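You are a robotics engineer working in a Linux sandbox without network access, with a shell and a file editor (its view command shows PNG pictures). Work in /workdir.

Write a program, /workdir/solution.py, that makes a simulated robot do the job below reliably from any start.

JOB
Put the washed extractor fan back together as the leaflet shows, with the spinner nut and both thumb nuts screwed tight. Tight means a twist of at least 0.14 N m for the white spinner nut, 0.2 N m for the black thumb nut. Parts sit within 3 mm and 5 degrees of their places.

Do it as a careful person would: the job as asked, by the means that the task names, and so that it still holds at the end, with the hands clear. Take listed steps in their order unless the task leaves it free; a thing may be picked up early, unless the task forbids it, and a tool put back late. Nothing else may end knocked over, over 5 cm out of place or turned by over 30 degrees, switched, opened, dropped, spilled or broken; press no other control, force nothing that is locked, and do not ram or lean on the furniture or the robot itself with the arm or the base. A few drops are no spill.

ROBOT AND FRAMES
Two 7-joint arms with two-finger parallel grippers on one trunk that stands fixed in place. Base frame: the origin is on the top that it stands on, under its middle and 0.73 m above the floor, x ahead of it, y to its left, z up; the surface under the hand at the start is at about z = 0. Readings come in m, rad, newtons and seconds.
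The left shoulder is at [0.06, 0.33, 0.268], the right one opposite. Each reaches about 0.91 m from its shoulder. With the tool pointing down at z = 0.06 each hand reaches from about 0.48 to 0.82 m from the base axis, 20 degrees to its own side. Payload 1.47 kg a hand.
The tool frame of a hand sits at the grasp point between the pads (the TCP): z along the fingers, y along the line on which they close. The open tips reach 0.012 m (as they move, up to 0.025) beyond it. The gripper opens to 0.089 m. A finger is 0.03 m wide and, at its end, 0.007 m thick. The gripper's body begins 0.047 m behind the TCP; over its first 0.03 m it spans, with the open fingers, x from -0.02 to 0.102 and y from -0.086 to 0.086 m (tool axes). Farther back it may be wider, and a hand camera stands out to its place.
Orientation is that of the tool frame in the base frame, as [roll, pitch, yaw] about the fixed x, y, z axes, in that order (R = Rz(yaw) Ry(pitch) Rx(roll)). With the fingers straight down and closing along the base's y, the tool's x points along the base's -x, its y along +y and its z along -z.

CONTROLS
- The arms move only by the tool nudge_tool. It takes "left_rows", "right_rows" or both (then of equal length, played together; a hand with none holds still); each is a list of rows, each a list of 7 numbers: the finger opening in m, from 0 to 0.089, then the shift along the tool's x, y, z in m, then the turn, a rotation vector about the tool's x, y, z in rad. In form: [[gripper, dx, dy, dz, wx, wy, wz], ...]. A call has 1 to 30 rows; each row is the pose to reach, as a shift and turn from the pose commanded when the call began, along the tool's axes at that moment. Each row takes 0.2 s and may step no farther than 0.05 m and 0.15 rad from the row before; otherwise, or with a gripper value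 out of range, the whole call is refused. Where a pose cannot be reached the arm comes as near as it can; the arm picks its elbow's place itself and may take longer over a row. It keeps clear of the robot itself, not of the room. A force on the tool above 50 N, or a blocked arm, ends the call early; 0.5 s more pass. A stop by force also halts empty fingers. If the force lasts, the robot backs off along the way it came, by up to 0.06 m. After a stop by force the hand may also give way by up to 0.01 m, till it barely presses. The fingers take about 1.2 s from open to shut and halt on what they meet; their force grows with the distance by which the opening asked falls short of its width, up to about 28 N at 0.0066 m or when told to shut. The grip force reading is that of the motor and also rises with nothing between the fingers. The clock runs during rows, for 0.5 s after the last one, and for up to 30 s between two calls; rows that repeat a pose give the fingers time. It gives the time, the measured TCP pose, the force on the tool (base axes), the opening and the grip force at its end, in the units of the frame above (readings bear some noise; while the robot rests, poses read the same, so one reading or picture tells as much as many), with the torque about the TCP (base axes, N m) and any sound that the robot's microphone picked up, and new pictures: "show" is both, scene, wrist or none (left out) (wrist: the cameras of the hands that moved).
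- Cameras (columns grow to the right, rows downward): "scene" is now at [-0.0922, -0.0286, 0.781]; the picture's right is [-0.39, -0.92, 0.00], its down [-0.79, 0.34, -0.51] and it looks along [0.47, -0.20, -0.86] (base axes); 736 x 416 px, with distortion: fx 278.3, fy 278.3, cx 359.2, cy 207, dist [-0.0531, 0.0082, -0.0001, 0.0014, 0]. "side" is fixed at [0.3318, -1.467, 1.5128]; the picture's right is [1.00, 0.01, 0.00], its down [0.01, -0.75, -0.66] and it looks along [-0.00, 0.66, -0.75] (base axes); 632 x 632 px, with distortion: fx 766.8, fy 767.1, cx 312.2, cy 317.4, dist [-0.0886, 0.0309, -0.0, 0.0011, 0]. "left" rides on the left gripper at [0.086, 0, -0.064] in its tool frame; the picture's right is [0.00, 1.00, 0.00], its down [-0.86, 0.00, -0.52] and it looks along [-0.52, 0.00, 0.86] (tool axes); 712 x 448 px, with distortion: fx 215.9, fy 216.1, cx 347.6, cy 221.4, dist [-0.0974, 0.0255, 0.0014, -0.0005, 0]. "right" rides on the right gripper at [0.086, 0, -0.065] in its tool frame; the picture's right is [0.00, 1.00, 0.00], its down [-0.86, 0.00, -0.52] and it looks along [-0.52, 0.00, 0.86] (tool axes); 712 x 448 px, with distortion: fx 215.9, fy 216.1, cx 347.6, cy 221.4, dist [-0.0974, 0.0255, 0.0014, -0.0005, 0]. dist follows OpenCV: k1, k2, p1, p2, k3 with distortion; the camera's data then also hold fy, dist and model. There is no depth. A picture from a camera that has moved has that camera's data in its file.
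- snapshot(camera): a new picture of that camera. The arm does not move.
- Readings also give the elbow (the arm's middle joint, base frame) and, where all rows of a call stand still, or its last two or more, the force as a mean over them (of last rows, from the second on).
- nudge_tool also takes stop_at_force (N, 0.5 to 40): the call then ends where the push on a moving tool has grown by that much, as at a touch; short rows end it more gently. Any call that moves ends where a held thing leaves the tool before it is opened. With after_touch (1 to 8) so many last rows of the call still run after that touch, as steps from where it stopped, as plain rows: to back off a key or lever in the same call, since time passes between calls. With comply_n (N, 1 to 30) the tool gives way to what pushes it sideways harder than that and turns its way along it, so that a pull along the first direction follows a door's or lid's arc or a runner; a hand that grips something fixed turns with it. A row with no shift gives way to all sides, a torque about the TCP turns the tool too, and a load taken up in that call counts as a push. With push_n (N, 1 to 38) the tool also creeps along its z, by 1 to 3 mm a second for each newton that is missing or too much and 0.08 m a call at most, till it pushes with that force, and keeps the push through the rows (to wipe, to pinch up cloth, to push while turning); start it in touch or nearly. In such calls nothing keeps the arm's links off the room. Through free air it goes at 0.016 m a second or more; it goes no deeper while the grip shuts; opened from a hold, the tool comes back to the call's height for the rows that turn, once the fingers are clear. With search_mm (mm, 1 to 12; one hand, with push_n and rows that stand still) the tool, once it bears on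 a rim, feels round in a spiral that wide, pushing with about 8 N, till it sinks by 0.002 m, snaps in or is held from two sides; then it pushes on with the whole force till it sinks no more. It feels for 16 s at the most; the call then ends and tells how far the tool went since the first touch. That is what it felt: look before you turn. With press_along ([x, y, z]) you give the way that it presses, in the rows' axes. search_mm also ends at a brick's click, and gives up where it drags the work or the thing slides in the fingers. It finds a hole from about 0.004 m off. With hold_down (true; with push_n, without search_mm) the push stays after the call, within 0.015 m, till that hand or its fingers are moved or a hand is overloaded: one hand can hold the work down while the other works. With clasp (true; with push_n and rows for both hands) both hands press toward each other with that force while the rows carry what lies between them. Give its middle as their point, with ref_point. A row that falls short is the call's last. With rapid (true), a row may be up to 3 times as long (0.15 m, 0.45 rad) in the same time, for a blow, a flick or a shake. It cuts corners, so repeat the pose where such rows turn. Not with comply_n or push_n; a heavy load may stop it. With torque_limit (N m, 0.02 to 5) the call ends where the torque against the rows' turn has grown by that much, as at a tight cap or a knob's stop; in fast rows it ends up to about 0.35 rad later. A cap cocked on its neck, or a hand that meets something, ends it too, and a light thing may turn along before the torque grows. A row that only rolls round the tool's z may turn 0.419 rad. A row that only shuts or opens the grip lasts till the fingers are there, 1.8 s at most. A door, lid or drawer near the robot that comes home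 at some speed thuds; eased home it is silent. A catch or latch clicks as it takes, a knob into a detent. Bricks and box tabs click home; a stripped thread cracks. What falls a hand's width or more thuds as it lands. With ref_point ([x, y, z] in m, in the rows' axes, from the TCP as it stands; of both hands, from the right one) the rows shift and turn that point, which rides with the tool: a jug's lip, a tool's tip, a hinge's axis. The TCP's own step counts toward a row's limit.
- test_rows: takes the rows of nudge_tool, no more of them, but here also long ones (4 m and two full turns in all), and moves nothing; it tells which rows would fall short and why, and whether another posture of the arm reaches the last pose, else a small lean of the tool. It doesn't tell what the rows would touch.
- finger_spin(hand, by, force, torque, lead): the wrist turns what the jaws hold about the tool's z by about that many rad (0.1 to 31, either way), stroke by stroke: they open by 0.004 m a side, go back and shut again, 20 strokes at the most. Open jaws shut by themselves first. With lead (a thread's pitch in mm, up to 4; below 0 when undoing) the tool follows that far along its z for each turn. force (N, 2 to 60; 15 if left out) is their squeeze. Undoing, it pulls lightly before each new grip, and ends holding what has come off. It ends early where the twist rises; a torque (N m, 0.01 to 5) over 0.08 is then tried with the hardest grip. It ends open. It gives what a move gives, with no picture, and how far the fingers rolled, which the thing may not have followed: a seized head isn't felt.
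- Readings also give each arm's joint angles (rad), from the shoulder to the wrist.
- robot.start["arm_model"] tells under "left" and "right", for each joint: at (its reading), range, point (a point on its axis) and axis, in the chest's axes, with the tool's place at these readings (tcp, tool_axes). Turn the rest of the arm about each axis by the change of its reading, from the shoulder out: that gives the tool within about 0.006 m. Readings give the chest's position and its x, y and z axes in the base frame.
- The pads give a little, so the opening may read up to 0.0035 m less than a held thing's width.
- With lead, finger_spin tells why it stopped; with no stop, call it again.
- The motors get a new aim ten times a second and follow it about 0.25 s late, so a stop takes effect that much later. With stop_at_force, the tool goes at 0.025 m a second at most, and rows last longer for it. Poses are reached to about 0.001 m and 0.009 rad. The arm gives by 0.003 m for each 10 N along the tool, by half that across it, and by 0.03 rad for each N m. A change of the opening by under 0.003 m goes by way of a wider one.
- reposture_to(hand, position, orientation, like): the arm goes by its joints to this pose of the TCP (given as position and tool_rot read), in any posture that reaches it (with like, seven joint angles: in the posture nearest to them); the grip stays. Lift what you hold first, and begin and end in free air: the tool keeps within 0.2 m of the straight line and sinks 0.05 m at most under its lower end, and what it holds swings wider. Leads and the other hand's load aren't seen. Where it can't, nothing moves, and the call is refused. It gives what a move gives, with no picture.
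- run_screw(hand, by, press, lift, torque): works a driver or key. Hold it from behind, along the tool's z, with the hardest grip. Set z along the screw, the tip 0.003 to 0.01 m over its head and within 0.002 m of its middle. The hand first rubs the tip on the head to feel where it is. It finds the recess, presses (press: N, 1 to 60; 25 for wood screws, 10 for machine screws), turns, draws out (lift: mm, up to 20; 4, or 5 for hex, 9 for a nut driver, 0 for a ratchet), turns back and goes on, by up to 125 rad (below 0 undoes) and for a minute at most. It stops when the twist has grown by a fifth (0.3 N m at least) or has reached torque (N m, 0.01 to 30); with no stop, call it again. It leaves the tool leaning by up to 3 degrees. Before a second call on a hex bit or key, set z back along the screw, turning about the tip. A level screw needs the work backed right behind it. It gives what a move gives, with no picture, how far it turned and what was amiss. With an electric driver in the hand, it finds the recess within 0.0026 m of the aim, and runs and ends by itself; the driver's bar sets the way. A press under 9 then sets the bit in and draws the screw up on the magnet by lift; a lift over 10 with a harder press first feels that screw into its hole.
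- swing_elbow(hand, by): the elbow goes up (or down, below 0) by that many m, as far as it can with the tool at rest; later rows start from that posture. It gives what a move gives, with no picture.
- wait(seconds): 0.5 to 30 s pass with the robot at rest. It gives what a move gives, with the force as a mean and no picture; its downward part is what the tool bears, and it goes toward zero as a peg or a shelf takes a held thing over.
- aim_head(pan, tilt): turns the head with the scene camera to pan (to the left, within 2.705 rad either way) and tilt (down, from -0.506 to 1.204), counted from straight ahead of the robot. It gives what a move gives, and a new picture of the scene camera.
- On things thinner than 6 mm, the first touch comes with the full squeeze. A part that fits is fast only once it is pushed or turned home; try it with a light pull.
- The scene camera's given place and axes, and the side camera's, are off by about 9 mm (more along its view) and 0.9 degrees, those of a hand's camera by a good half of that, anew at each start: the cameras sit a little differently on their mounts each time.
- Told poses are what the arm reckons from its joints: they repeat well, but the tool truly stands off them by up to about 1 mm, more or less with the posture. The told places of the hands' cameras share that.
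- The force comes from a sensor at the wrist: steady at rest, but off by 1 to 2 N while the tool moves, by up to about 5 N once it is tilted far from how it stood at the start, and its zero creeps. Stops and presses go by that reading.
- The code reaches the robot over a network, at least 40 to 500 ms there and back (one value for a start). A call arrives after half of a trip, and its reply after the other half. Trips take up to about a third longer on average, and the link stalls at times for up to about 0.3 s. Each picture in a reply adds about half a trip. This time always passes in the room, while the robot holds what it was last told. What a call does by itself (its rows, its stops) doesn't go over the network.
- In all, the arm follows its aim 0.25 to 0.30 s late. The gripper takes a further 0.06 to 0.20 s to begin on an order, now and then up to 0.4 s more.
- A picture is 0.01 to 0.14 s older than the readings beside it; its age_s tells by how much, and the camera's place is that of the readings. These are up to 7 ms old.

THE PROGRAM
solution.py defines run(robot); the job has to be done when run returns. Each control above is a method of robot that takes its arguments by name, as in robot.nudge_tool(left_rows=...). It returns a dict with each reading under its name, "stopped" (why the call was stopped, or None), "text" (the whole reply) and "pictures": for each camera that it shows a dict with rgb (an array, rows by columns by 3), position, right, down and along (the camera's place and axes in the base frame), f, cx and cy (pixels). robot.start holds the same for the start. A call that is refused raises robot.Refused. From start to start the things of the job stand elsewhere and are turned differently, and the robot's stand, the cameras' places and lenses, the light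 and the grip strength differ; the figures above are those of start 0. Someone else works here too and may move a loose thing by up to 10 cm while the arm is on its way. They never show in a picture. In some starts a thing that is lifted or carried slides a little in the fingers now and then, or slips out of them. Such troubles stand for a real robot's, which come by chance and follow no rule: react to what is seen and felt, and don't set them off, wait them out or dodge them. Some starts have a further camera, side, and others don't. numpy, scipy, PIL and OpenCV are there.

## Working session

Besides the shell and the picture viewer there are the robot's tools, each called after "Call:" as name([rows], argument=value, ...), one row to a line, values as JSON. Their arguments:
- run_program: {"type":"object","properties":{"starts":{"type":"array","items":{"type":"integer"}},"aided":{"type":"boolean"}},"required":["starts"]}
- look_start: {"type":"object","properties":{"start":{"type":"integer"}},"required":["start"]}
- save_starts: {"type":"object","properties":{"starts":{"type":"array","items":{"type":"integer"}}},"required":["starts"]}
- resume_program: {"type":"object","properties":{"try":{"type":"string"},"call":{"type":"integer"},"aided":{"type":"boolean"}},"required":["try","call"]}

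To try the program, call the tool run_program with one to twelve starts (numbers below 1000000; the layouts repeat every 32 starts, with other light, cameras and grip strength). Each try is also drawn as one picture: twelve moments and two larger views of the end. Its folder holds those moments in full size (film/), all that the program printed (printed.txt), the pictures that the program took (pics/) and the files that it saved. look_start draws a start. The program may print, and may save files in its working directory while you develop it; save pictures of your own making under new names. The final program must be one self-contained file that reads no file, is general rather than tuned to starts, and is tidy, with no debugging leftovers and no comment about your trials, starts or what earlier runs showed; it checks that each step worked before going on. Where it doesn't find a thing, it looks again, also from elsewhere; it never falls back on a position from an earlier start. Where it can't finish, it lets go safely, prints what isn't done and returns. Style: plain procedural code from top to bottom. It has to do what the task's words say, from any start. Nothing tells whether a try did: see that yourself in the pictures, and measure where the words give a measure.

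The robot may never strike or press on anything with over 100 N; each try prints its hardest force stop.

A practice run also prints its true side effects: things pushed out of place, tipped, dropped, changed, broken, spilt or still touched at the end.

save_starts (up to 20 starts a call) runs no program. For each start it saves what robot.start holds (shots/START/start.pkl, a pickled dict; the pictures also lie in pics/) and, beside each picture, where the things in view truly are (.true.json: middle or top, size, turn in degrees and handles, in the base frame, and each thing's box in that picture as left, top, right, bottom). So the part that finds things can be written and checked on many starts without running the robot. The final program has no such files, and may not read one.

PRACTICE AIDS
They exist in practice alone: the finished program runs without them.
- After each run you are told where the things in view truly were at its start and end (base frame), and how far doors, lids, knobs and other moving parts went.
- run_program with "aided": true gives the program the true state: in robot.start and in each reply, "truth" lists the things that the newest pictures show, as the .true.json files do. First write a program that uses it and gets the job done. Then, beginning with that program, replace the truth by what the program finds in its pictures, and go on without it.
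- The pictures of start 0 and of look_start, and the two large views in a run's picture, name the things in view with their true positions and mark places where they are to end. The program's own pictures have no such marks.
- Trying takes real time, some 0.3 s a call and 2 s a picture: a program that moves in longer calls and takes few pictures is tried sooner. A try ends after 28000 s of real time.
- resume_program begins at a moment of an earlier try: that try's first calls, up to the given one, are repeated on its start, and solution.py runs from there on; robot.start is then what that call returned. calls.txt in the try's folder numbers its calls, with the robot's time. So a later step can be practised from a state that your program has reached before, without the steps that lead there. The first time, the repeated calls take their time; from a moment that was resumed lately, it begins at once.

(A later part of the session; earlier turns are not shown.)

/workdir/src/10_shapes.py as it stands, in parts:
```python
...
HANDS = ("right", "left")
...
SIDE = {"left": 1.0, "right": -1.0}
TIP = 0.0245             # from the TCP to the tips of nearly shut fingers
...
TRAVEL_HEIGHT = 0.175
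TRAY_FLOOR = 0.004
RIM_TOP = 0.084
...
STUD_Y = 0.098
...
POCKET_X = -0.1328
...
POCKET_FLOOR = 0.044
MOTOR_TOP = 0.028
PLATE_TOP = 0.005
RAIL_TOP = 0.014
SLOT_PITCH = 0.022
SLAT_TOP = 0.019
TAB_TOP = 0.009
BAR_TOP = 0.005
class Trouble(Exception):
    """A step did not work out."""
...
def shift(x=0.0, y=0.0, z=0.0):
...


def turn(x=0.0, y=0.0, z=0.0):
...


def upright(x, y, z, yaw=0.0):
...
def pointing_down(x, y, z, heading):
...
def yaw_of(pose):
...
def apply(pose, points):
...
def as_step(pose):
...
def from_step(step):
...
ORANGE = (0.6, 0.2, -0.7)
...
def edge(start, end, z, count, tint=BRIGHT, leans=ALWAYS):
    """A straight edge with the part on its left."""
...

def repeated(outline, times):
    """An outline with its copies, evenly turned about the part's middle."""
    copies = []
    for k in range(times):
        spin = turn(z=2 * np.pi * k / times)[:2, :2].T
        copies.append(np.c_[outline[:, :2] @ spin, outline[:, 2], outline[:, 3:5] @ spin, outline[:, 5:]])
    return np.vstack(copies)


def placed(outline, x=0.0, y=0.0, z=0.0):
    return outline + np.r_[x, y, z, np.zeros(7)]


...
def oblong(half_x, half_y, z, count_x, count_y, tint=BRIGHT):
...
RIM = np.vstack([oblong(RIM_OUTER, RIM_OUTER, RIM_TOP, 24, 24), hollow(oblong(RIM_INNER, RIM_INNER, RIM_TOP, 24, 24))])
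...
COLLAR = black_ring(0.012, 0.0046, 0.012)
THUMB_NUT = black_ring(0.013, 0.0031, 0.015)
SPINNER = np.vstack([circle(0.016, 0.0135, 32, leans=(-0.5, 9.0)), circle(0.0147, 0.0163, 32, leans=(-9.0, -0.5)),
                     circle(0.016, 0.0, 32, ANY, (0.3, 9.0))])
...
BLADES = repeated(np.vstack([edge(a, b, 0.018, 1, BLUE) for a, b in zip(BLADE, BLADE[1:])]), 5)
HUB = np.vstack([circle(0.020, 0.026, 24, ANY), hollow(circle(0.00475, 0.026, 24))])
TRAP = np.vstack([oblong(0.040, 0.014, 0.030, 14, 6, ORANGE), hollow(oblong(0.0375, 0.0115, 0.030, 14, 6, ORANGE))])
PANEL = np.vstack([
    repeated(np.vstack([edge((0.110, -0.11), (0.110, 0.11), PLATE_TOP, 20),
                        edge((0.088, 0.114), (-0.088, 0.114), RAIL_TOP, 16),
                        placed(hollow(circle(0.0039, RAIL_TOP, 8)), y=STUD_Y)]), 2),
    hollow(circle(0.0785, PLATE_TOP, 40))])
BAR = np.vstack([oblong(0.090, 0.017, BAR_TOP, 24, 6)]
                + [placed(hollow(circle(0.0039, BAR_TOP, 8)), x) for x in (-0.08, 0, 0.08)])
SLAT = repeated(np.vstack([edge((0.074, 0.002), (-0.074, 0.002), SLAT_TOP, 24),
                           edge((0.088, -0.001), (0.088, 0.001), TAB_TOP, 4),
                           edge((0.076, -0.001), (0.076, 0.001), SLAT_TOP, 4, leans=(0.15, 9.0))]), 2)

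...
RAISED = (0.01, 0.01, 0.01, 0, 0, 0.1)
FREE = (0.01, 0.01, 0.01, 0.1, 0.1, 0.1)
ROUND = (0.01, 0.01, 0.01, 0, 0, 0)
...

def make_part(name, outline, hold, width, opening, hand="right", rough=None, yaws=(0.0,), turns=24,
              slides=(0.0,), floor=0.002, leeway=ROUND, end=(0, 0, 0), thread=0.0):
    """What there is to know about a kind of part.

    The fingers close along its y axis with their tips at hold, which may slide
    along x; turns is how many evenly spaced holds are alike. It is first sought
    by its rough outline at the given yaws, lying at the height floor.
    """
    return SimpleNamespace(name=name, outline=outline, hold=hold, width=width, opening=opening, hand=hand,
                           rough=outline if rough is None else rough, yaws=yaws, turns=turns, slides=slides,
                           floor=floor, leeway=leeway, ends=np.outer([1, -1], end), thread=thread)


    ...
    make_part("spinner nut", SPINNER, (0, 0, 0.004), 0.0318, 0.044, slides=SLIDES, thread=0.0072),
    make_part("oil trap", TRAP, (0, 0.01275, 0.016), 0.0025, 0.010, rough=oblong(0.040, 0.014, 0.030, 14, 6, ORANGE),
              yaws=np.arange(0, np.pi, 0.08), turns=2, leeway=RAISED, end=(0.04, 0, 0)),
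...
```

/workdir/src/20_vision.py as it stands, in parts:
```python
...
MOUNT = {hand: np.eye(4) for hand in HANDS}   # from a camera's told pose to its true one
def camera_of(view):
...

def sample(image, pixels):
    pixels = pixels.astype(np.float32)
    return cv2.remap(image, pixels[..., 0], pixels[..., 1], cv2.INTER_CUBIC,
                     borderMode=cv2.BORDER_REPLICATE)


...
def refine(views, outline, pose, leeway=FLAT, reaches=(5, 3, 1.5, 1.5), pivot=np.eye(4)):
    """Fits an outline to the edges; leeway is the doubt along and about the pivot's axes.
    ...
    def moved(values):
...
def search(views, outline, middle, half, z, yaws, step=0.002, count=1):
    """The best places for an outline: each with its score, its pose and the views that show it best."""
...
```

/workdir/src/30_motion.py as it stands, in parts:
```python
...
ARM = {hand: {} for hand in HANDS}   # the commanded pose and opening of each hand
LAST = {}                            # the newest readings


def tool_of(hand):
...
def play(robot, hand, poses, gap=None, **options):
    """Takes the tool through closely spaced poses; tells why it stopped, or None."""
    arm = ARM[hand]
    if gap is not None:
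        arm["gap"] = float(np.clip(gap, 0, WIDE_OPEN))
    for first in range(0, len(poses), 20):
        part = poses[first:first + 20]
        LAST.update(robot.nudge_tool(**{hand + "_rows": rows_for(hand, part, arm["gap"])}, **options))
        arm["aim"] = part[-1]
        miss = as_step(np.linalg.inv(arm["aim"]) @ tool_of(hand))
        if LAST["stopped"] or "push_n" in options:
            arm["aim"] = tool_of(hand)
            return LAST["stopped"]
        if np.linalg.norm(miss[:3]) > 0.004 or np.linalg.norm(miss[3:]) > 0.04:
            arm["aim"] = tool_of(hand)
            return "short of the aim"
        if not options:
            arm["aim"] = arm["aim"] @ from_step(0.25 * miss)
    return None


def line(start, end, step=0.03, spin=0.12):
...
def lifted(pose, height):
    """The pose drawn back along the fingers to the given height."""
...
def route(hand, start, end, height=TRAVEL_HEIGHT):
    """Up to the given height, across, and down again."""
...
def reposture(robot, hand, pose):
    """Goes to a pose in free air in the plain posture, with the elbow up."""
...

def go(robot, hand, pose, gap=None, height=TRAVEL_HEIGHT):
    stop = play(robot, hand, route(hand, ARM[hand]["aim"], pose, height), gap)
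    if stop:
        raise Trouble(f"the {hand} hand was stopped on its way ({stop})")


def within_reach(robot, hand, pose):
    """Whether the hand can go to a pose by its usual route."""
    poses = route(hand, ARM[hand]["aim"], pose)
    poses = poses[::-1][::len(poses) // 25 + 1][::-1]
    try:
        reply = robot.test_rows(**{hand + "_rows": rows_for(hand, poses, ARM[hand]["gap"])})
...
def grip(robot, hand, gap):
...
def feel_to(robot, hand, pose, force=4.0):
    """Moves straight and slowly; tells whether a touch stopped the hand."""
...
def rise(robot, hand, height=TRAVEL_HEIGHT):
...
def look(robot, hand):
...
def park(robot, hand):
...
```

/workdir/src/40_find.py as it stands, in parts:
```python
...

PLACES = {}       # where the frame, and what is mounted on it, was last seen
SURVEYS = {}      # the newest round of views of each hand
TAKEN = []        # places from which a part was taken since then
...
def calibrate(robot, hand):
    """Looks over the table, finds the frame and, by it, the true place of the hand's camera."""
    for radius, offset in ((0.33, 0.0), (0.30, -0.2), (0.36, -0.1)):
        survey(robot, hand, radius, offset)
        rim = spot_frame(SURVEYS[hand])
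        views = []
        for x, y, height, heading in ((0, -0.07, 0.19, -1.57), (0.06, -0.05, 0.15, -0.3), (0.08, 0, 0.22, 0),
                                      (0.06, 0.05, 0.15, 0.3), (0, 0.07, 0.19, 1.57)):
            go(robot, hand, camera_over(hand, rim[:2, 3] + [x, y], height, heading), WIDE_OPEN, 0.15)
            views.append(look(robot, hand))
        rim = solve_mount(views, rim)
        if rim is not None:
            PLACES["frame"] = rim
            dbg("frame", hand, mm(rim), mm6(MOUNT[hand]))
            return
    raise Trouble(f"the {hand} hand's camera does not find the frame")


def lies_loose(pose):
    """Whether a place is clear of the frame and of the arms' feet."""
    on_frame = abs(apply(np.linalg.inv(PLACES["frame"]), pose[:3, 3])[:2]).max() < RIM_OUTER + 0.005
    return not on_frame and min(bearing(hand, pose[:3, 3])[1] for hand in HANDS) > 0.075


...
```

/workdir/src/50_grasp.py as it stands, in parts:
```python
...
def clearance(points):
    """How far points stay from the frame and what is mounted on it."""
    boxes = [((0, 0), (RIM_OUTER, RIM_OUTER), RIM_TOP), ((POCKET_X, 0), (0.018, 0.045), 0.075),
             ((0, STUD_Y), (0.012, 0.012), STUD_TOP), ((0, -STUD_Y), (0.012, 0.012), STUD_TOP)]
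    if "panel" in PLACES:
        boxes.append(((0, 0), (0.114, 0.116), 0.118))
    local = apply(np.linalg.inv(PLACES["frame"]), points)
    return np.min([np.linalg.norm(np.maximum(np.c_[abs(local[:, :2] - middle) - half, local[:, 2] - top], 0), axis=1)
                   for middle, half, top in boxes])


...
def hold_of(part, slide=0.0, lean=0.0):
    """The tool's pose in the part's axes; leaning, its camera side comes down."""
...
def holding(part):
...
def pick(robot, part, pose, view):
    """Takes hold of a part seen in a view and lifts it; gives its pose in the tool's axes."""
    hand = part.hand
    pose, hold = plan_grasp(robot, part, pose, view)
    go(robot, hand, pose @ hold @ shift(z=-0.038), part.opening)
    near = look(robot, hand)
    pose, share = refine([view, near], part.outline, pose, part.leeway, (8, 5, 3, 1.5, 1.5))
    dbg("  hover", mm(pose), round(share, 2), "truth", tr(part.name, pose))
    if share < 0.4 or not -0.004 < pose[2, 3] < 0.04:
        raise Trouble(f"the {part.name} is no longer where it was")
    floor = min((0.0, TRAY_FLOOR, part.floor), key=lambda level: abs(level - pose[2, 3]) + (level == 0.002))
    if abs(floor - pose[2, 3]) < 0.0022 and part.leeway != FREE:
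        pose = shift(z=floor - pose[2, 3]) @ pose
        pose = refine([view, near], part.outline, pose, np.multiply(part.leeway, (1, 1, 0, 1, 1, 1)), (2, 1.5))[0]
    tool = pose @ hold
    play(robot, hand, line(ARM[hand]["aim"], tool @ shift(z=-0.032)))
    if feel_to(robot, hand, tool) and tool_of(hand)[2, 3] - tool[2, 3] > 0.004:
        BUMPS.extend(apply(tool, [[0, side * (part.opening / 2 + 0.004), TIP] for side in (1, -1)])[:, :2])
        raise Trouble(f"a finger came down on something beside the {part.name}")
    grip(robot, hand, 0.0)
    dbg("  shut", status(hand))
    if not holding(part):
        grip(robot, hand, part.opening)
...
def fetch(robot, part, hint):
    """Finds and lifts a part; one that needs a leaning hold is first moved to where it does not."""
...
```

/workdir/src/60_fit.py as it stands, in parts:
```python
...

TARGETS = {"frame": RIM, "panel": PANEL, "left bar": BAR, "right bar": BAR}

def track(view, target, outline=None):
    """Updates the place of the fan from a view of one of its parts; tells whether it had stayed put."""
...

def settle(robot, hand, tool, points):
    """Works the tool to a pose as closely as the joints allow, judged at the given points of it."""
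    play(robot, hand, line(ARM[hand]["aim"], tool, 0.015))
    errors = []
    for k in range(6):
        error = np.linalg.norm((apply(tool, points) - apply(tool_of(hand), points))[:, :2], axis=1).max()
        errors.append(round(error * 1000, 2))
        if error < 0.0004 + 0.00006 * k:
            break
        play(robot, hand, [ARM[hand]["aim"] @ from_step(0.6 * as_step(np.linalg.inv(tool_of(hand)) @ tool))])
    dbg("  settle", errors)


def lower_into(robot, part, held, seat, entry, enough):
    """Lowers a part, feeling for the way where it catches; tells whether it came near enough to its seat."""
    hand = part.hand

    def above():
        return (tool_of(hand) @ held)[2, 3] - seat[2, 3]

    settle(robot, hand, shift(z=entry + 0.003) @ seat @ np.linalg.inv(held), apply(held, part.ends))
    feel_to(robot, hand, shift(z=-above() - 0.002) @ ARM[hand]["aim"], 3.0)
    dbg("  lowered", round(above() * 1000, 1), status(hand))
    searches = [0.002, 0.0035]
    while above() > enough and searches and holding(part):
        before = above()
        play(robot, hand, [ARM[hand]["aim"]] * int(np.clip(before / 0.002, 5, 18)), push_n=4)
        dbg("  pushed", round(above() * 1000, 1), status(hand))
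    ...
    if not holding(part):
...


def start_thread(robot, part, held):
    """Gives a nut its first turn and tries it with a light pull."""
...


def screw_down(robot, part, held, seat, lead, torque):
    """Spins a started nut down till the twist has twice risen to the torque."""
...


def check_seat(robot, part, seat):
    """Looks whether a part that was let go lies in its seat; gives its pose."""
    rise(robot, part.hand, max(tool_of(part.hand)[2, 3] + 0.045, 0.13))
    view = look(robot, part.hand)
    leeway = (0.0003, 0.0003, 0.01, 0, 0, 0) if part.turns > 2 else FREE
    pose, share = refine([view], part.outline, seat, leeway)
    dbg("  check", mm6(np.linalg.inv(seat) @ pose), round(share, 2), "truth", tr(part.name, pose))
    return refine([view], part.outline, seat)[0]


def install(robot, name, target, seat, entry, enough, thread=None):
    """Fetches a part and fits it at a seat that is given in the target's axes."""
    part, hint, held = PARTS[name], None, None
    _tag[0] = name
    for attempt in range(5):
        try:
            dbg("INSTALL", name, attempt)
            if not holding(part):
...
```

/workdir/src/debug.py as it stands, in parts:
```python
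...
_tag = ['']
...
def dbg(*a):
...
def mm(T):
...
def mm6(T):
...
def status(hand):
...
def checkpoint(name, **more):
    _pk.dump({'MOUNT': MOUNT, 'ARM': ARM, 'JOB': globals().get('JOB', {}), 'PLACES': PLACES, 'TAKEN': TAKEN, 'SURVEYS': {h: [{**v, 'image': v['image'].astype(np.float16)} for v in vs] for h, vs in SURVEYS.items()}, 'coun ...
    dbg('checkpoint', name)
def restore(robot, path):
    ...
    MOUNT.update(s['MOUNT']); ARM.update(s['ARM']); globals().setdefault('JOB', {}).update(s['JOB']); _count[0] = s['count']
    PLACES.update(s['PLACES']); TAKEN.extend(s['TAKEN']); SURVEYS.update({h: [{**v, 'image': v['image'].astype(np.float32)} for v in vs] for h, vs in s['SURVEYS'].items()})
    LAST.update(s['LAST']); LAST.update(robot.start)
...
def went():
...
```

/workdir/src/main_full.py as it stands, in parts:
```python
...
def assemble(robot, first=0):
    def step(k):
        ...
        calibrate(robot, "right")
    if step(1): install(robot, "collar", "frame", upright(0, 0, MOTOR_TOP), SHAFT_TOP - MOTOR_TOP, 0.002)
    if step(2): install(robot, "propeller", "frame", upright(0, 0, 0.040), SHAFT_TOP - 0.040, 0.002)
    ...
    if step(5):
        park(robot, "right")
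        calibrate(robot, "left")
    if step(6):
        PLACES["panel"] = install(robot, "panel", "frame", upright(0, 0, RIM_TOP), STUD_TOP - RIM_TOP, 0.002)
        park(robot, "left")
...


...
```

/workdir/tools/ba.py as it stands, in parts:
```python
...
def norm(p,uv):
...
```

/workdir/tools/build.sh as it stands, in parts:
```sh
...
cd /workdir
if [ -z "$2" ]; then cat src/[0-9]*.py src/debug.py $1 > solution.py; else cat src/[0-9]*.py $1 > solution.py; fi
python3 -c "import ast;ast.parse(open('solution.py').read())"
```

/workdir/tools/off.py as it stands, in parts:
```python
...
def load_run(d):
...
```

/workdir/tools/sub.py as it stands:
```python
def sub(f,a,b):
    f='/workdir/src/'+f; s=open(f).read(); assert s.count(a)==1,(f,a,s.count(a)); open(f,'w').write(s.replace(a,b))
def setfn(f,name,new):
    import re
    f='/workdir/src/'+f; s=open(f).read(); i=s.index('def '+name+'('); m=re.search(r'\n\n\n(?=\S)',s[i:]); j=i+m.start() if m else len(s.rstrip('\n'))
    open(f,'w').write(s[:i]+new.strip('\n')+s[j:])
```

View /workdir/v/a.png

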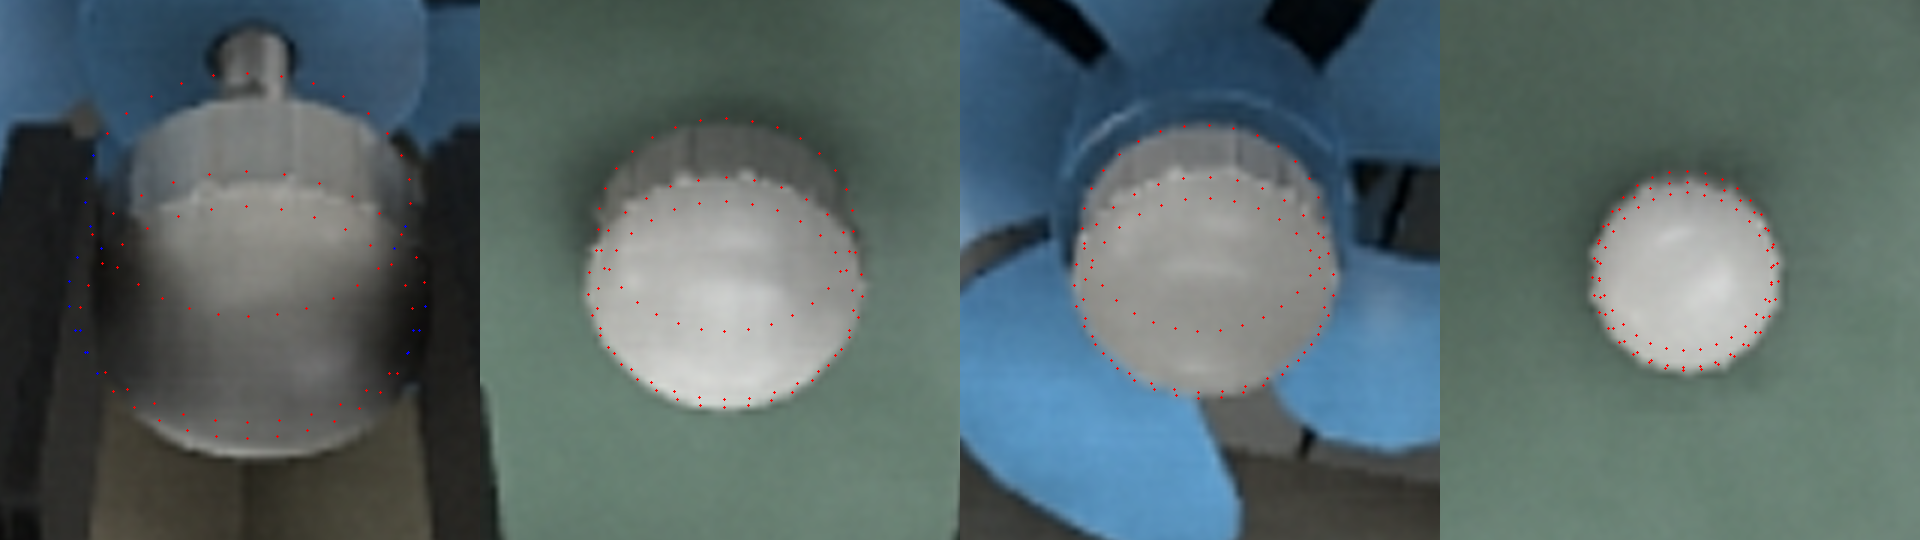

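```bash
cd /workdir && cp -r src src_old2 && cat > /tmp/ed.py <<'EOF'
exec(open('/workdir/tools/sub.py').read())
# ---- shapes
sub('10_shapes.py','''def repeated(outline, times):
    """An outline with its copies, evenly turned about the part's middle."""
    copies = []
    for k in range(times):
        spin = turn(z=2 * np.pi * k / times)[:2, :2].T
        copies.append(np.c_[outline[:, :2] @ spin, outline[:, 2], outline[:, 3:5] @ spin, outline[:, 5:]])
    return np.vstack(copies)


def placed(outline, x=0.0, y=0.0, z=0.0):
    return outline + np.r_[x, y, z, np.zeros(7)]
''','''def placed(outline, x=0.0, y=0.0, z=0.0, yaw=0.0):
    pose = upright(x, y, z, yaw)
    return np.c_[apply(pose, outline[:, :3]), outline[:, 3:5] @ pose[:2, :2].T, outline[:, 5:]]


def repeated(outline, times):
    """An outline with its copies, evenly turned about the part's middle."""
    return np.vstack([placed(outline, yaw=2 * np.pi * k / times) for k in range(times)])
''')
sub('10_shapes.py','''SLAT = repeated(np.vstack([edge((0.074, 0.002), (-0.074, 0.002), SLAT_TOP, 24),
                           edge((0.088, -0.001), (0.088, 0.001), TAB_TOP, 4),
                           edge((0.076, -0.001), (0.076, 0.001), SLAT_TOP, 4, leans=(0.15, 9.0))]), 2)''',
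'''SLAT = repeated(np.vstack([edge((0.072, 0.0019), (-0.072, 0.0019), SLAT_TOP, 24),
                           edge((0.088, -0.001), (0.088, 0.001), TAB_TOP, 3),
                           edge((0.074, -0.001), (0.074, 0.001), SLAT_TOP, 5, leans=(0.08, 9.0))]), 2)''')
sub('10_shapes.py','(0, 0.01275, 0.016), 0.0025','(0.018, 0.01275, 0.016), 0.0025')
sub('10_shapes.py','''floor=floor, leeway=leeway, ends=np.outer([1, -1], end), thread=thread)''','''floor=floor, leeway=leeway, ends=np.outer([1, -1], end), thread=thread,
                           size=abs(outline[:, :3]).max(0))''')
# ---- vision
sub('20_vision.py','''def sample(image, pixels):''','''def hidden_by(part, pose, eye, points):
    """Which points a part hides from an eye."""
    back = np.linalg.inv(pose)
    eye, points = apply(back, eye), apply(back, points)
    hidden = np.zeros(len(points), bool)
    for z in np.linspace(0, part.size[2], 4):
        share = (eye[2] - z) / (eye[2] - points[:, 2:])
        hidden |= (abs(eye + share * (points - eye))[:, :2] < part.size[:2] + 0.002).all(1) & (share[:, 0] < 1.01)
    return hidden


def sample(image, pixels):''')
# ---- motion
sub('30_motion.py','''        if LAST["stopped"] or "push_n" in options:
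            arm["aim"] = tool_of(hand)
            return LAST["stopped"]
        if np.linalg.norm(miss[:3]) > 0.004 or np.linalg.norm(miss[3:]) > 0.04:
            arm["aim"] = tool_of(hand)
            return "short of the aim"''','''        short = np.linalg.norm(miss[:3]) > 0.004 or np.linalg.norm(miss[3:]) > 0.04
        if LAST["stopped"] or "push_n" in options:
            arm["aim"] = tool_of(hand)
            return LAST["stopped"]
        if short:
            arm["aim"] = tool_of(hand)
            return OUT_OF_REACH''')
sub('30_motion.py','''LAST = {}                            # the newest readings
''','''LAST = {}                            # the newest readings
OUT_OF_REACH = "out of reach"
''')
setfn('30_motion.py','go','''
def go(robot, hand, pose, gap=None, height=TRAVEL_HEIGHT):
    stop = play(robot, hand, route(hand, ARM[hand]["aim"], pose, height), gap)
    if stop == OUT_OF_REACH:
        dbg("  go: out of reach", status(hand), LAST[hand + "_joint angles"], went()[:200])
        rise(robot, hand, 0.25)
        reposture(robot, hand, lifted(pose, 0.25))
        stop = play(robot, hand, route(hand, ARM[hand]["aim"], pose, height), gap)
    if stop:
        raise Trouble(f"the {hand} hand was stopped on its way ({stop})")
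''')
# ---- find
sub('40_find.py','''PLACES = {}       # where the frame, and what is mounted on it, was last seen
''','''FAN = SimpleNamespace(pose=np.eye(4), outline=RIM, top=RIM_TOP)   # the frame with what is mounted on it
''')
sub('40_find.py','PLACES["frame"] = rim','FAN.pose = rim')
sub('40_find.py','np.linalg.inv(PLACES["frame"]), pose','np.linalg.inv(FAN.pose), pose')
sub('50_grasp.py','''    if "panel" in PLACES:
        boxes.append(((0, 0), (0.114, 0.116), 0.118))
    local = apply(np.linalg.inv(PLACES["frame"]), points)''','''    if FAN.top > RIM_TOP:
        boxes.append(((0, 0), (0.114, 0.116), FAN.top))
    local = apply(np.linalg.inv(FAN.pose), points)''')
sub('50_grasp.py','''    floor = min((0.0, TRAY_FLOOR, part.floor), key=lambda level: abs(level - pose[2, 3]) + (level == 0.002))
    if abs(floor - pose[2, 3]) < 0.0022 and part.leeway != FREE:
        pose = shift(z=floor - pose[2, 3]) @ pose
        pose = refine([view, near], part.outline, pose, np.multiply(part.leeway, (1, 1, 0, 1, 1, 1)), (2, 1.5))[0]
''','''    floor = min((0.0, TRAY_FLOOR, max(part.floor, TRAY_FLOOR)), key=lambda level: abs(level - pose[2, 3]))
    if abs(floor - pose[2, 3]) < 0.003 and pose[2, 2] > np.cos(0.025):
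        pose = refine([view, near], part.outline, upright(*pose[:2, 3], floor, yaw_of(pose)),
                      np.multiply(part.leeway, (1, 1, 0, 0, 0, 1)), (2, 1.5))[0]
''')
# ---- fit
s=open('/workdir/src/60_fit.py').read()
i=s.index('TARGETS = '); j=s.index('def settle(')
s=s[:i]+'''def track(view, part=None, pose=None):
    """Fits the fan, as far as a part does not hide it, to a view; tells whether it is where it was."""
    outline = FAN.outline
    if part:
        outline = outline[~hidden_by(part, pose, camera_of(view)[:3, 3], apply(FAN.pose, outline[:, :3]))]
    seen, share = refine([view], outline, FAN.pose)
    dbg("  track", mm(seen), round(share, 2), len(outline), "truth", tr("frame"))
    if share > 0.4:
        FAN.pose = seen
    return share > 0.4


def seek_fan(robot, part, held):
    """Looks for the fan from high up, where it has been moved."""
    hand = part.hand
    for x, y in ((0.0, -0.12), (-0.05, 0.0), (0.05, -0.2)):
        go(robot, hand, upright(*FAN.pose[:2, 3] + [x, y], 0.24, SEAT_YAW[part.name]) @ np.linalg.inv(held))
        view = look(robot, hand)
        yaws = yaw_of(FAN.pose) + np.arange(-0.6, 0.6, 0.03)
        old, FAN.pose = FAN.pose, search([view], FAN.outline[::2], FAN.pose[:2, 3], 0.13, 0.0, yaws)[0][1]
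        if track(view, part, view["tool"] @ held):
            return
        FAN.pose = old
    raise Trouble("the fan is not to be found")


def in_hand(view, part, held):
    """How the part really lies in the fingers, in which it may have slid or swung."""
    pivot = np.linalg.inv(held) @ shift(z=TIP - 0.005)
    pose, share = refine([view], part.outline, view["tool"] @ held, part.play, pivot=pivot)
    seen = np.linalg.inv(view["tool"]) @ pose
    p2, s2 = refine([view], part.outline, pose, (0.003, 0.003, 0.003, 0.01 * (part.leeway == FREE), 0.05, 0.005), pivot=pivot)
    dbg("  in hand", mm6(np.linalg.inv(pivot) @ np.linalg.inv(held) @ seen @ pivot), round(share, 2), "free", mm6(np.linalg.inv(pivot) @ np.linalg.inv(held) @ np.linalg.inv(view["tool"]) @ p2 @ pivot), round(s2, 2), "nominal", mm(view["tool"] @ held), "truth", tr(part.name, pose), "gap", gap_of(part.hand))
    return seen if share > 0.4 else held


def bring_over(robot, part, held, seat):
    """Carries a part to above its seat and has a look at both; wide parts are held aside for that."""
    aside = shift(y=-np.copysign(part.aside, seat[1, 3]), z=part.entry + 0.014 + part.aside / 4)
    for _ in range(3):
        go(robot, part.hand, FAN.pose @ aside @ seat @ np.linalg.inv(held))
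        if not holding(part):
            raise Trouble(f"the {part.name} slipped out of the fingers")
        view = look(robot, part.hand)
        held = in_hand(view, part, held)
        if track(view, part, view["tool"] @ held):
            return held
        seek_fan(robot, part, held, seat)
    raise Trouble("the fan does not stay put")


'''+s[j:]
s=s.replace('def seek_fan(robot, part, held):','def seek_fan(robot, part, held, seat):').replace('SEAT_YAW[part.name]','yaw_of(seat)')
open('/workdir/src/60_fit.py','w').write(s)
setfn('60_fit.py','settle','''
def settle(robot, hand, tool, points):
    """Works the tool to a pose as closely as the joints allow, judged at the given points of it."""
    play(robot, hand, line(ARM[hand]["aim"], tool, 0.015))
    for _ in range(2):
        if np.linalg.norm((apply(tool, points) - apply(tool_of(hand), points))[:, :2], axis=1).max() < 0.0008:
            break
        play(robot, hand, [ARM[hand]["aim"] @ from_step(0.6 * as_step(np.linalg.inv(tool_of(hand)) @ tool))])
''')
sub('60_fit.py','def lower_into(robot, part, held, seat, entry, enough):','def lower_into(robot, part, held, seat):')
sub('60_fit.py','''    hand = part.hand

    def above():''','''    hand, enough = part.hand, part.thread + 0.002

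    def above():''')
sub('60_fit.py','shift(z=entry + 0.003) @ seat','shift(z=part.entry + 0.007) @ seat')
setfn('60_fit.py','start_thread','''
def start_thread(robot, part, held, seat):
    """Gives a nut its first turn and tries it with a light pull; gives the place of its axis."""
    hand = part.hand
    axis = shift(*(seat[:2, 3] + (tool_of(hand) @ held)[:2, 3]) / 2)
    play(robot, hand, [axis @ turn(z=-0.125 * k) @ np.linalg.inv(axis) @ ARM[hand]["aim"] for k in range(1, 17)],
         push_n=3)
    dbg("  turned", mm(tool_of(hand) @ held), status(hand))
    caught = feel_to(robot, hand, shift(z=0.004) @ ARM[hand]["aim"], 2.5)
    dbg("  pulled", mm(tool_of(hand) @ held), status(hand))
    if not caught:
        raise Trouble(f"the {part.name} has not caught its thread")
    return axis[:2, 3]
''')
setfn('60_fit.py','screw_down','''
def screw_down(robot, part, axis, seat):
    """Spins a started nut down till the twist has twice risen to the torque."""
    hand = part.hand
    lowest = seat[2, 3] + 0.007 + TIP
    grip(robot, hand, part.width + 0.010)
    settle(robot, hand, pointing_down(*axis, lowest + part.thread, yaw_of(tool_of(hand))), np.zeros((1, 3)))
    tight = 0
    for _ in range(8):
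        room = (tool_of(hand)[2, 3] - lowest) * 2000 * np.pi / part.lead
        follow = {"by": float(min(room, 31)), "lead": part.lead} if room > 4 and not tight else {"by": 6.0, "lead": 0.01}
        LAST.update(robot.finger_spin(hand=hand, force=15, torque=part.torque, **follow))
        ARM[hand].update(aim=tool_of(hand), gap=gap_of(hand))
        dbg("  spun", follow, status(hand), went())
        tight = tight + 1 if "rose to the torque" in str(LAST["stopped"]) else 0
        if tight == 2:
            return
    raise Trouble(f"the {part.name} does not come tight")
''')
setfn('60_fit.py','check_seat','''
def check_seat(robot, part, seat):
    """Looks whether a part that was let go lies in its seat."""
    hand = part.hand
    over = lifted(ARM[hand]["aim"], max(tool_of(hand)[2, 3] + 0.04, 0.13))
    go(robot, hand, shift(x=0.06 * (part.name == "slat")) @ over, height=over[2, 3])
    view = look(robot, hand)
    if part.name != "panel":
        track(view, part, FAN.pose @ seat)
    leeway = (0.0003, 0.0003, 0.01, 0, 0, 0) if part.turns > 2 else (0.0005, 0.0003, 0.01, 0.03 * (part.name != "slat"), 0.03, 0.003)
    pose, share = refine([view], part.outline, FAN.pose @ seat, leeway)
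    dbg("  check", mm6(np.linalg.inv(FAN.pose @ seat) @ pose), round(share, 2), "truth", tr(part.name, pose))
    if seat[2, 3] >= RIM_TOP:
        covered = hidden_by(part, seat, apply(seat, [0, 0, 9.0]), FAN.outline[:, :3] * [1, 1, 0])
        FAN.outline = np.vstack([FAN.outline[~covered], placed(part.outline[::1 + (part.name == "slat")], *seat[:3, 3], yaw_of(seat))])
        FAN.top = 0.118
''')
setfn('60_fit.py','install','''
def install(robot, name, seat):
    """Fetches a part and fits it at a seat that is given in the frame's axes."""
    part, hint, held = PARTS[name], None, None
    _tag[0] = name
    for attempt in range(5):
        try:
            dbg("INSTALL", name, attempt)
            if not holding(part):
                held = fetch(robot, part, hint)
            held = bring_over(robot, part, held, seat)
            place = FAN.pose @ seat
            if not lower_into(robot, part, held, place) and not part.thread:
                raise Trouble(f"the {part.name} does not go into its place")
            if part.thread:
                screw_down(robot, part, start_thread(robot, part, held, place), place)
            else:
                grip(robot, part.hand, part.opening)
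            return check_seat(robot, part, seat)
        except Trouble as trouble:
            print(f"{trouble}; trying again")
            hint = tool_of(part.hand) @ shift(z=TIP)
            rise(robot, part.hand)
            look(robot, part.hand)
            dbg("TROUBLE", trouble, status(part.hand), tr(name))
    raise Trouble(f"the {name} is not in place")
''')
s=open('/workdir/src/10_shapes.py').read()
i=s.index('def make_part(')
s=s[:i]+'''def make_part(name, outline, hold, width, opening, entry, **more):
    """What there is to know about a kind of part.

    The fingers close along its y axis, from opening to width, with their tips
    at hold, which may slide along x; turns is how many evenly spaced holds are
    alike. It is first sought by its rough outline at the given yaws, lying at
    the height floor. It meets the fan at the height entry over its seat; a nut
    takes its thread at the height thread.
    """
    usual = dict(hand="right", rough=outline, yaws=(0.0,), turns=24, slides=(0.0,), floor=0.002, leeway=ROUND,
                 play=(0.003, 0.003, 0, 0, 0, 0), end=(0, 0, 0), aside=0.0, thread=0.0)
    return SimpleNamespace(name=name, outline=outline, hold=hold, width=width, opening=opening, entry=entry,
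                           size=abs(outline[:, :3]).max(0), **{**usual, **more})


SLIDES = (0.0, -0.005, 0.005)
PARTS = {part.name: part for part in (
    make_part("collar", COLLAR, (0, 0, 0.003), 0.0236, 0.036, 0.049, slides=SLIDES),
    make_part("propeller", HUB, (0, 0, 0.014), 0.040, 0.050, 0.037, rough=BLADES, yaws=np.arange(0, 1.25, 0.06)),
    make_part("spinner nut", SPINNER, (0, 0, 0.004), 0.0318, 0.044, 0.011, slides=SLIDES,
              thread=0.0075, lead=1.25, torque=0.2),
    make_part("oil trap", TRAP, (0.018, 0.01275, 0.016), 0.0025, 0.010, 0.0125, turns=2, leeway=RAISED,
              rough=oblong(0.040, 0.014, 0.030, 14, 6, ORANGE), yaws=np.arange(0, np.pi, 0.08),
              play=(0.003, 0.003, 0, 0, 0.02, 0.005), end=(0.04, 0, 0)),
    make_part("panel", PANEL, (0, 0.097, 0.006), 0.034, 0.046, 0.030, hand="left", turns=2, leeway=FREE,
              rough=PANEL[::2], yaws=np.arange(0, np.pi, 0.03), floor=TRAY_FLOOR,
              play=(0.003, 0.003, 0, 0.01, 0.02, 0.005), end=(0, STUD_Y, 0), aside=0.06),
    make_part("slat", SLAT, (0, 0, 0.003), 0.004, 0.010, 0.009, turns=2, leeway=RAISED,
              rough=SLAT[::2], yaws=np.arange(0, np.pi, np.pi / 120), floor=TRAY_FLOOR,
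              play=(0.003, 0.003, 0, 0, 0, 0.005), end=(0.084, 0, 0)),
    make_part("clamp bar", BAR, (-0.047, 0, 0.0065), 0.014, 0.024, 0.016, hand="left", turns=2, leeway=FREE,
              rough=BAR[::2], yaws=np.arange(0, np.pi, 0.03), floor=0.012,
              play=(0.003, 0.003, 0, 0.01, 0.02, 0.005), end=(0.08, 0, 0), aside=0.045),
    make_part("thumb nut", THUMB_NUT, (0, 0, 0.007), 0.0256, 0.038, 0.011, slides=SLIDES,
              thread=0.0058, lead=1.0, torque=0.27))}
'''
open('/workdir/src/10_shapes.py','w').write(s)
sub('60_fit.py','apply(held, part.ends))','apply(held, np.outer([1, -1], part.end)))')
s=open('/workdir/src/main_full.py').read()
i=s.index('    if step(1)'); j=s.index('    park(robot, "right")\n\n\nRESUME')
s=s[:i]+'''    if step(1): install(robot, "collar", upright(0, 0, MOTOR_TOP))
    if step(2): install(robot, "propeller", upright(0, 0, 0.040))
    if step(3): install(robot, "spinner nut", upright(0, 0, 0.066, 0.8))
    if step(4): install(robot, "oil trap", upright(POCKET_X, 0, POCKET_FLOOR, np.pi / 2))
    if step(5):
        park(robot, "right")
        calibrate(robot, "left")
    if step(6):
        install(robot, "panel", upright(0, 0, RIM_TOP))
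        park(robot, "left")
    for k in range(7):
        if step(7 + k): install(robot, "slat", upright((3 - k) * SLOT_PITCH, 0, RIM_TOP + PLATE_TOP, -np.pi / 2))
    if step(14): park(robot, "right")
    for k, side in enumerate(HANDS):
        if step(15 + k): install(robot, "clamp bar", upright(0, SIDE[side] * STUD_Y, RIM_TOP + RAIL_TOP))
    if step(17): park(robot, "left")
    for k, side in enumerate(HANDS):
        if step(18 + k): install(robot, "thumb nut", upright(0, SIDE[side] * STUD_Y, RIM_TOP + RAIL_TOP + BAR_TOP, 0.8))
    step(20)
'''+s[j:]
open('/workdir/src/main_full.py','w').write(s)
sub('debug.py',"'PLACES': PLACES,","'FAN': vars(FAN),")
sub('debug.py',"PLACES.update(s['PLACES']);","vars(FAN).update(s['FAN']);")
EOF
python3 /tmp/ed.py && tools/full.sh && grep -n "PLACES\|TARGETS" solution.py; cat > /tmp/t1.py <<'EOF'
exec(open('/workdir/tools/off.py').read())
def tr(*a): return ''
V=load_run('026')
FAN.pose=upright(.3288,-.2005,0)
def add(part,seat):
    part=PARTS[part]
    covered = hidden_by(part, seat, apply(seat, [0, 0, 9.0]), FAN.outline[:, :3] * [1, 1, 0])
    FAN.outline = np.vstack([FAN.outline[~covered], placed(part.outline[::1 + (part.name == "slat")], *seat[:3, 3], yaw_of(seat))])
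def gap_of(h): return 0
def tk(i,name):
    v=V[i]; MOUNT[v['hand']]=v['mount']; part=PARTS[name]; held=np.linalg.inv(hold_of(part)); print(i,name); held=in_hand(v,part,held); track(v,part,v['tool']@held)
tk(23,'panel')
add('panel',upright(0,0,RIM_TOP)); print(len(FAN.outline))
for k in range(7):
    tk(27+4*k,'slat')
    add('slat',upright((3 - k) * SLOT_PITCH, 0, RIM_TOP + PLATE_TOP, -np.pi / 2))
tk(55,'clamp bar'); add('clamp bar',upright(0,-STUD_Y,.098)); tk(59,'clamp bar')
EOF
python3 /tmp/t1.py
```

```text
23 panel
  in hand [-0.2 -0.8 -0.   0.1 -0.4 -0.1] 0.61 free [-0.2 -0.8  0.5 -0.  -0.2 -0.1] 0.68 nominal [ 330.1 -259.4  144.8   -0.1] truth  gap 0
  track [ 330.1 -199.3    0.    -0.1] 0.98 56 truth 
128
27 slat
  in hand [ 0.6 -0.   0.  -0.   0.   0.7] 0.73 free [ 0.8 -0.3  3.7 -0.   2.2  1.2] 0.73 nominal [ 396.9 -198.5  112.2  -90.3] truth  gap 0
  track [ 328.3 -200.5    0.    -0.1] 0.69 123 truth 
31 slat
  in hand [-1.4  0.6 -0.   0.  -0.   0.1] 0.65 free [ 0.1  0.5 -1.5 -0.   2.   0.2] 0.77 nominal [ 372.8 -200.6  110.6  -90. ] truth  gap 0
  track [ 327.5 -200.8    0.    -0. ] 0.61 153 truth 
35 slat
  in hand [ 0.2  0.  -0.  -0.  -0.   0. ] 0.88 free [ 0.1 -0.1 -1.9  0.  -1.1  0.2] 0.96 nominal [ 348.3 -201.6  112.1  -90.1] truth  gap 0
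  track [ 328.8 -200.5    0.    -0.1] 0.64 183 truth 
39 slat
  in hand [-0.7  0.8 -0.   0.   0.  -0.3] 0.73 free [ 0.1  0.4 -2.7  0.   0.4 -0. ] 0.81 nominal [ 328.3 -200.1  111.   -90. ] truth  gap 0
  track [ 328.3 -200.4    0.     0.4] 0.62 206 truth 
43 slat
  in hand [ 0.4 -0.4 -0.  -0.   0.   0.4] 0.69 free [ 0.8 -0.3 -3.5  0.  -0.7  0.3] 0.85 nominal [ 305.7 -199.9  110.6  -89.7] truth  gap 0
  track [ 330.  -200.2    0.    -0.1] 0.67 243 truth 
47 slat
  in hand [ 0.6  0.4 -0.   0.  -0.   0.1] 0.81 free [ 0.7  0.3 -2.5  0.  -0.9  0.2] 0.81 nominal [ 286.5 -200.3  113.2  -90. ] truth  gap 0
  track [ 327.6 -201.2    0.    -0.1] 0.65 273 truth 
51 slat
  in hand [-0.1  0.  -0.   0.  -0.   0.1] 0.92 free [-0.  -0.  -2.6  0.  -1.   0.2] 0.92 nominal [ 260.9 -201.2  111.3  -90. ] truth  gap 0
  track [ 328.  -199.9    0.     0. ] 0.66 301 truth 
55 clamp bar
  in hand [-0.  -1.   0.   0.2  0.8  0.1] 0.82 free [-0.2 -1.   0.4  0.3  1.   0.1] 0.82 nominal [ 326.1 -298.   130.2   -0.3] truth  gap 0
  track [ 329.6 -198.8    0.     0. ] 0.62 270 truth 
59 clamp bar
  in hand [ 0.6 -0.6  0.  -0.2 -0.7 -0. ] 0.67 free [ 0.3 -0.7  1.  -0.3 -0.   0.1] 0.76 nominal [ 329.2 -100.3  129.1    0. ] truth  gap 0
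  track [ 329.4 -199.2    0.    -0.4] 0.62 332 truth 
```

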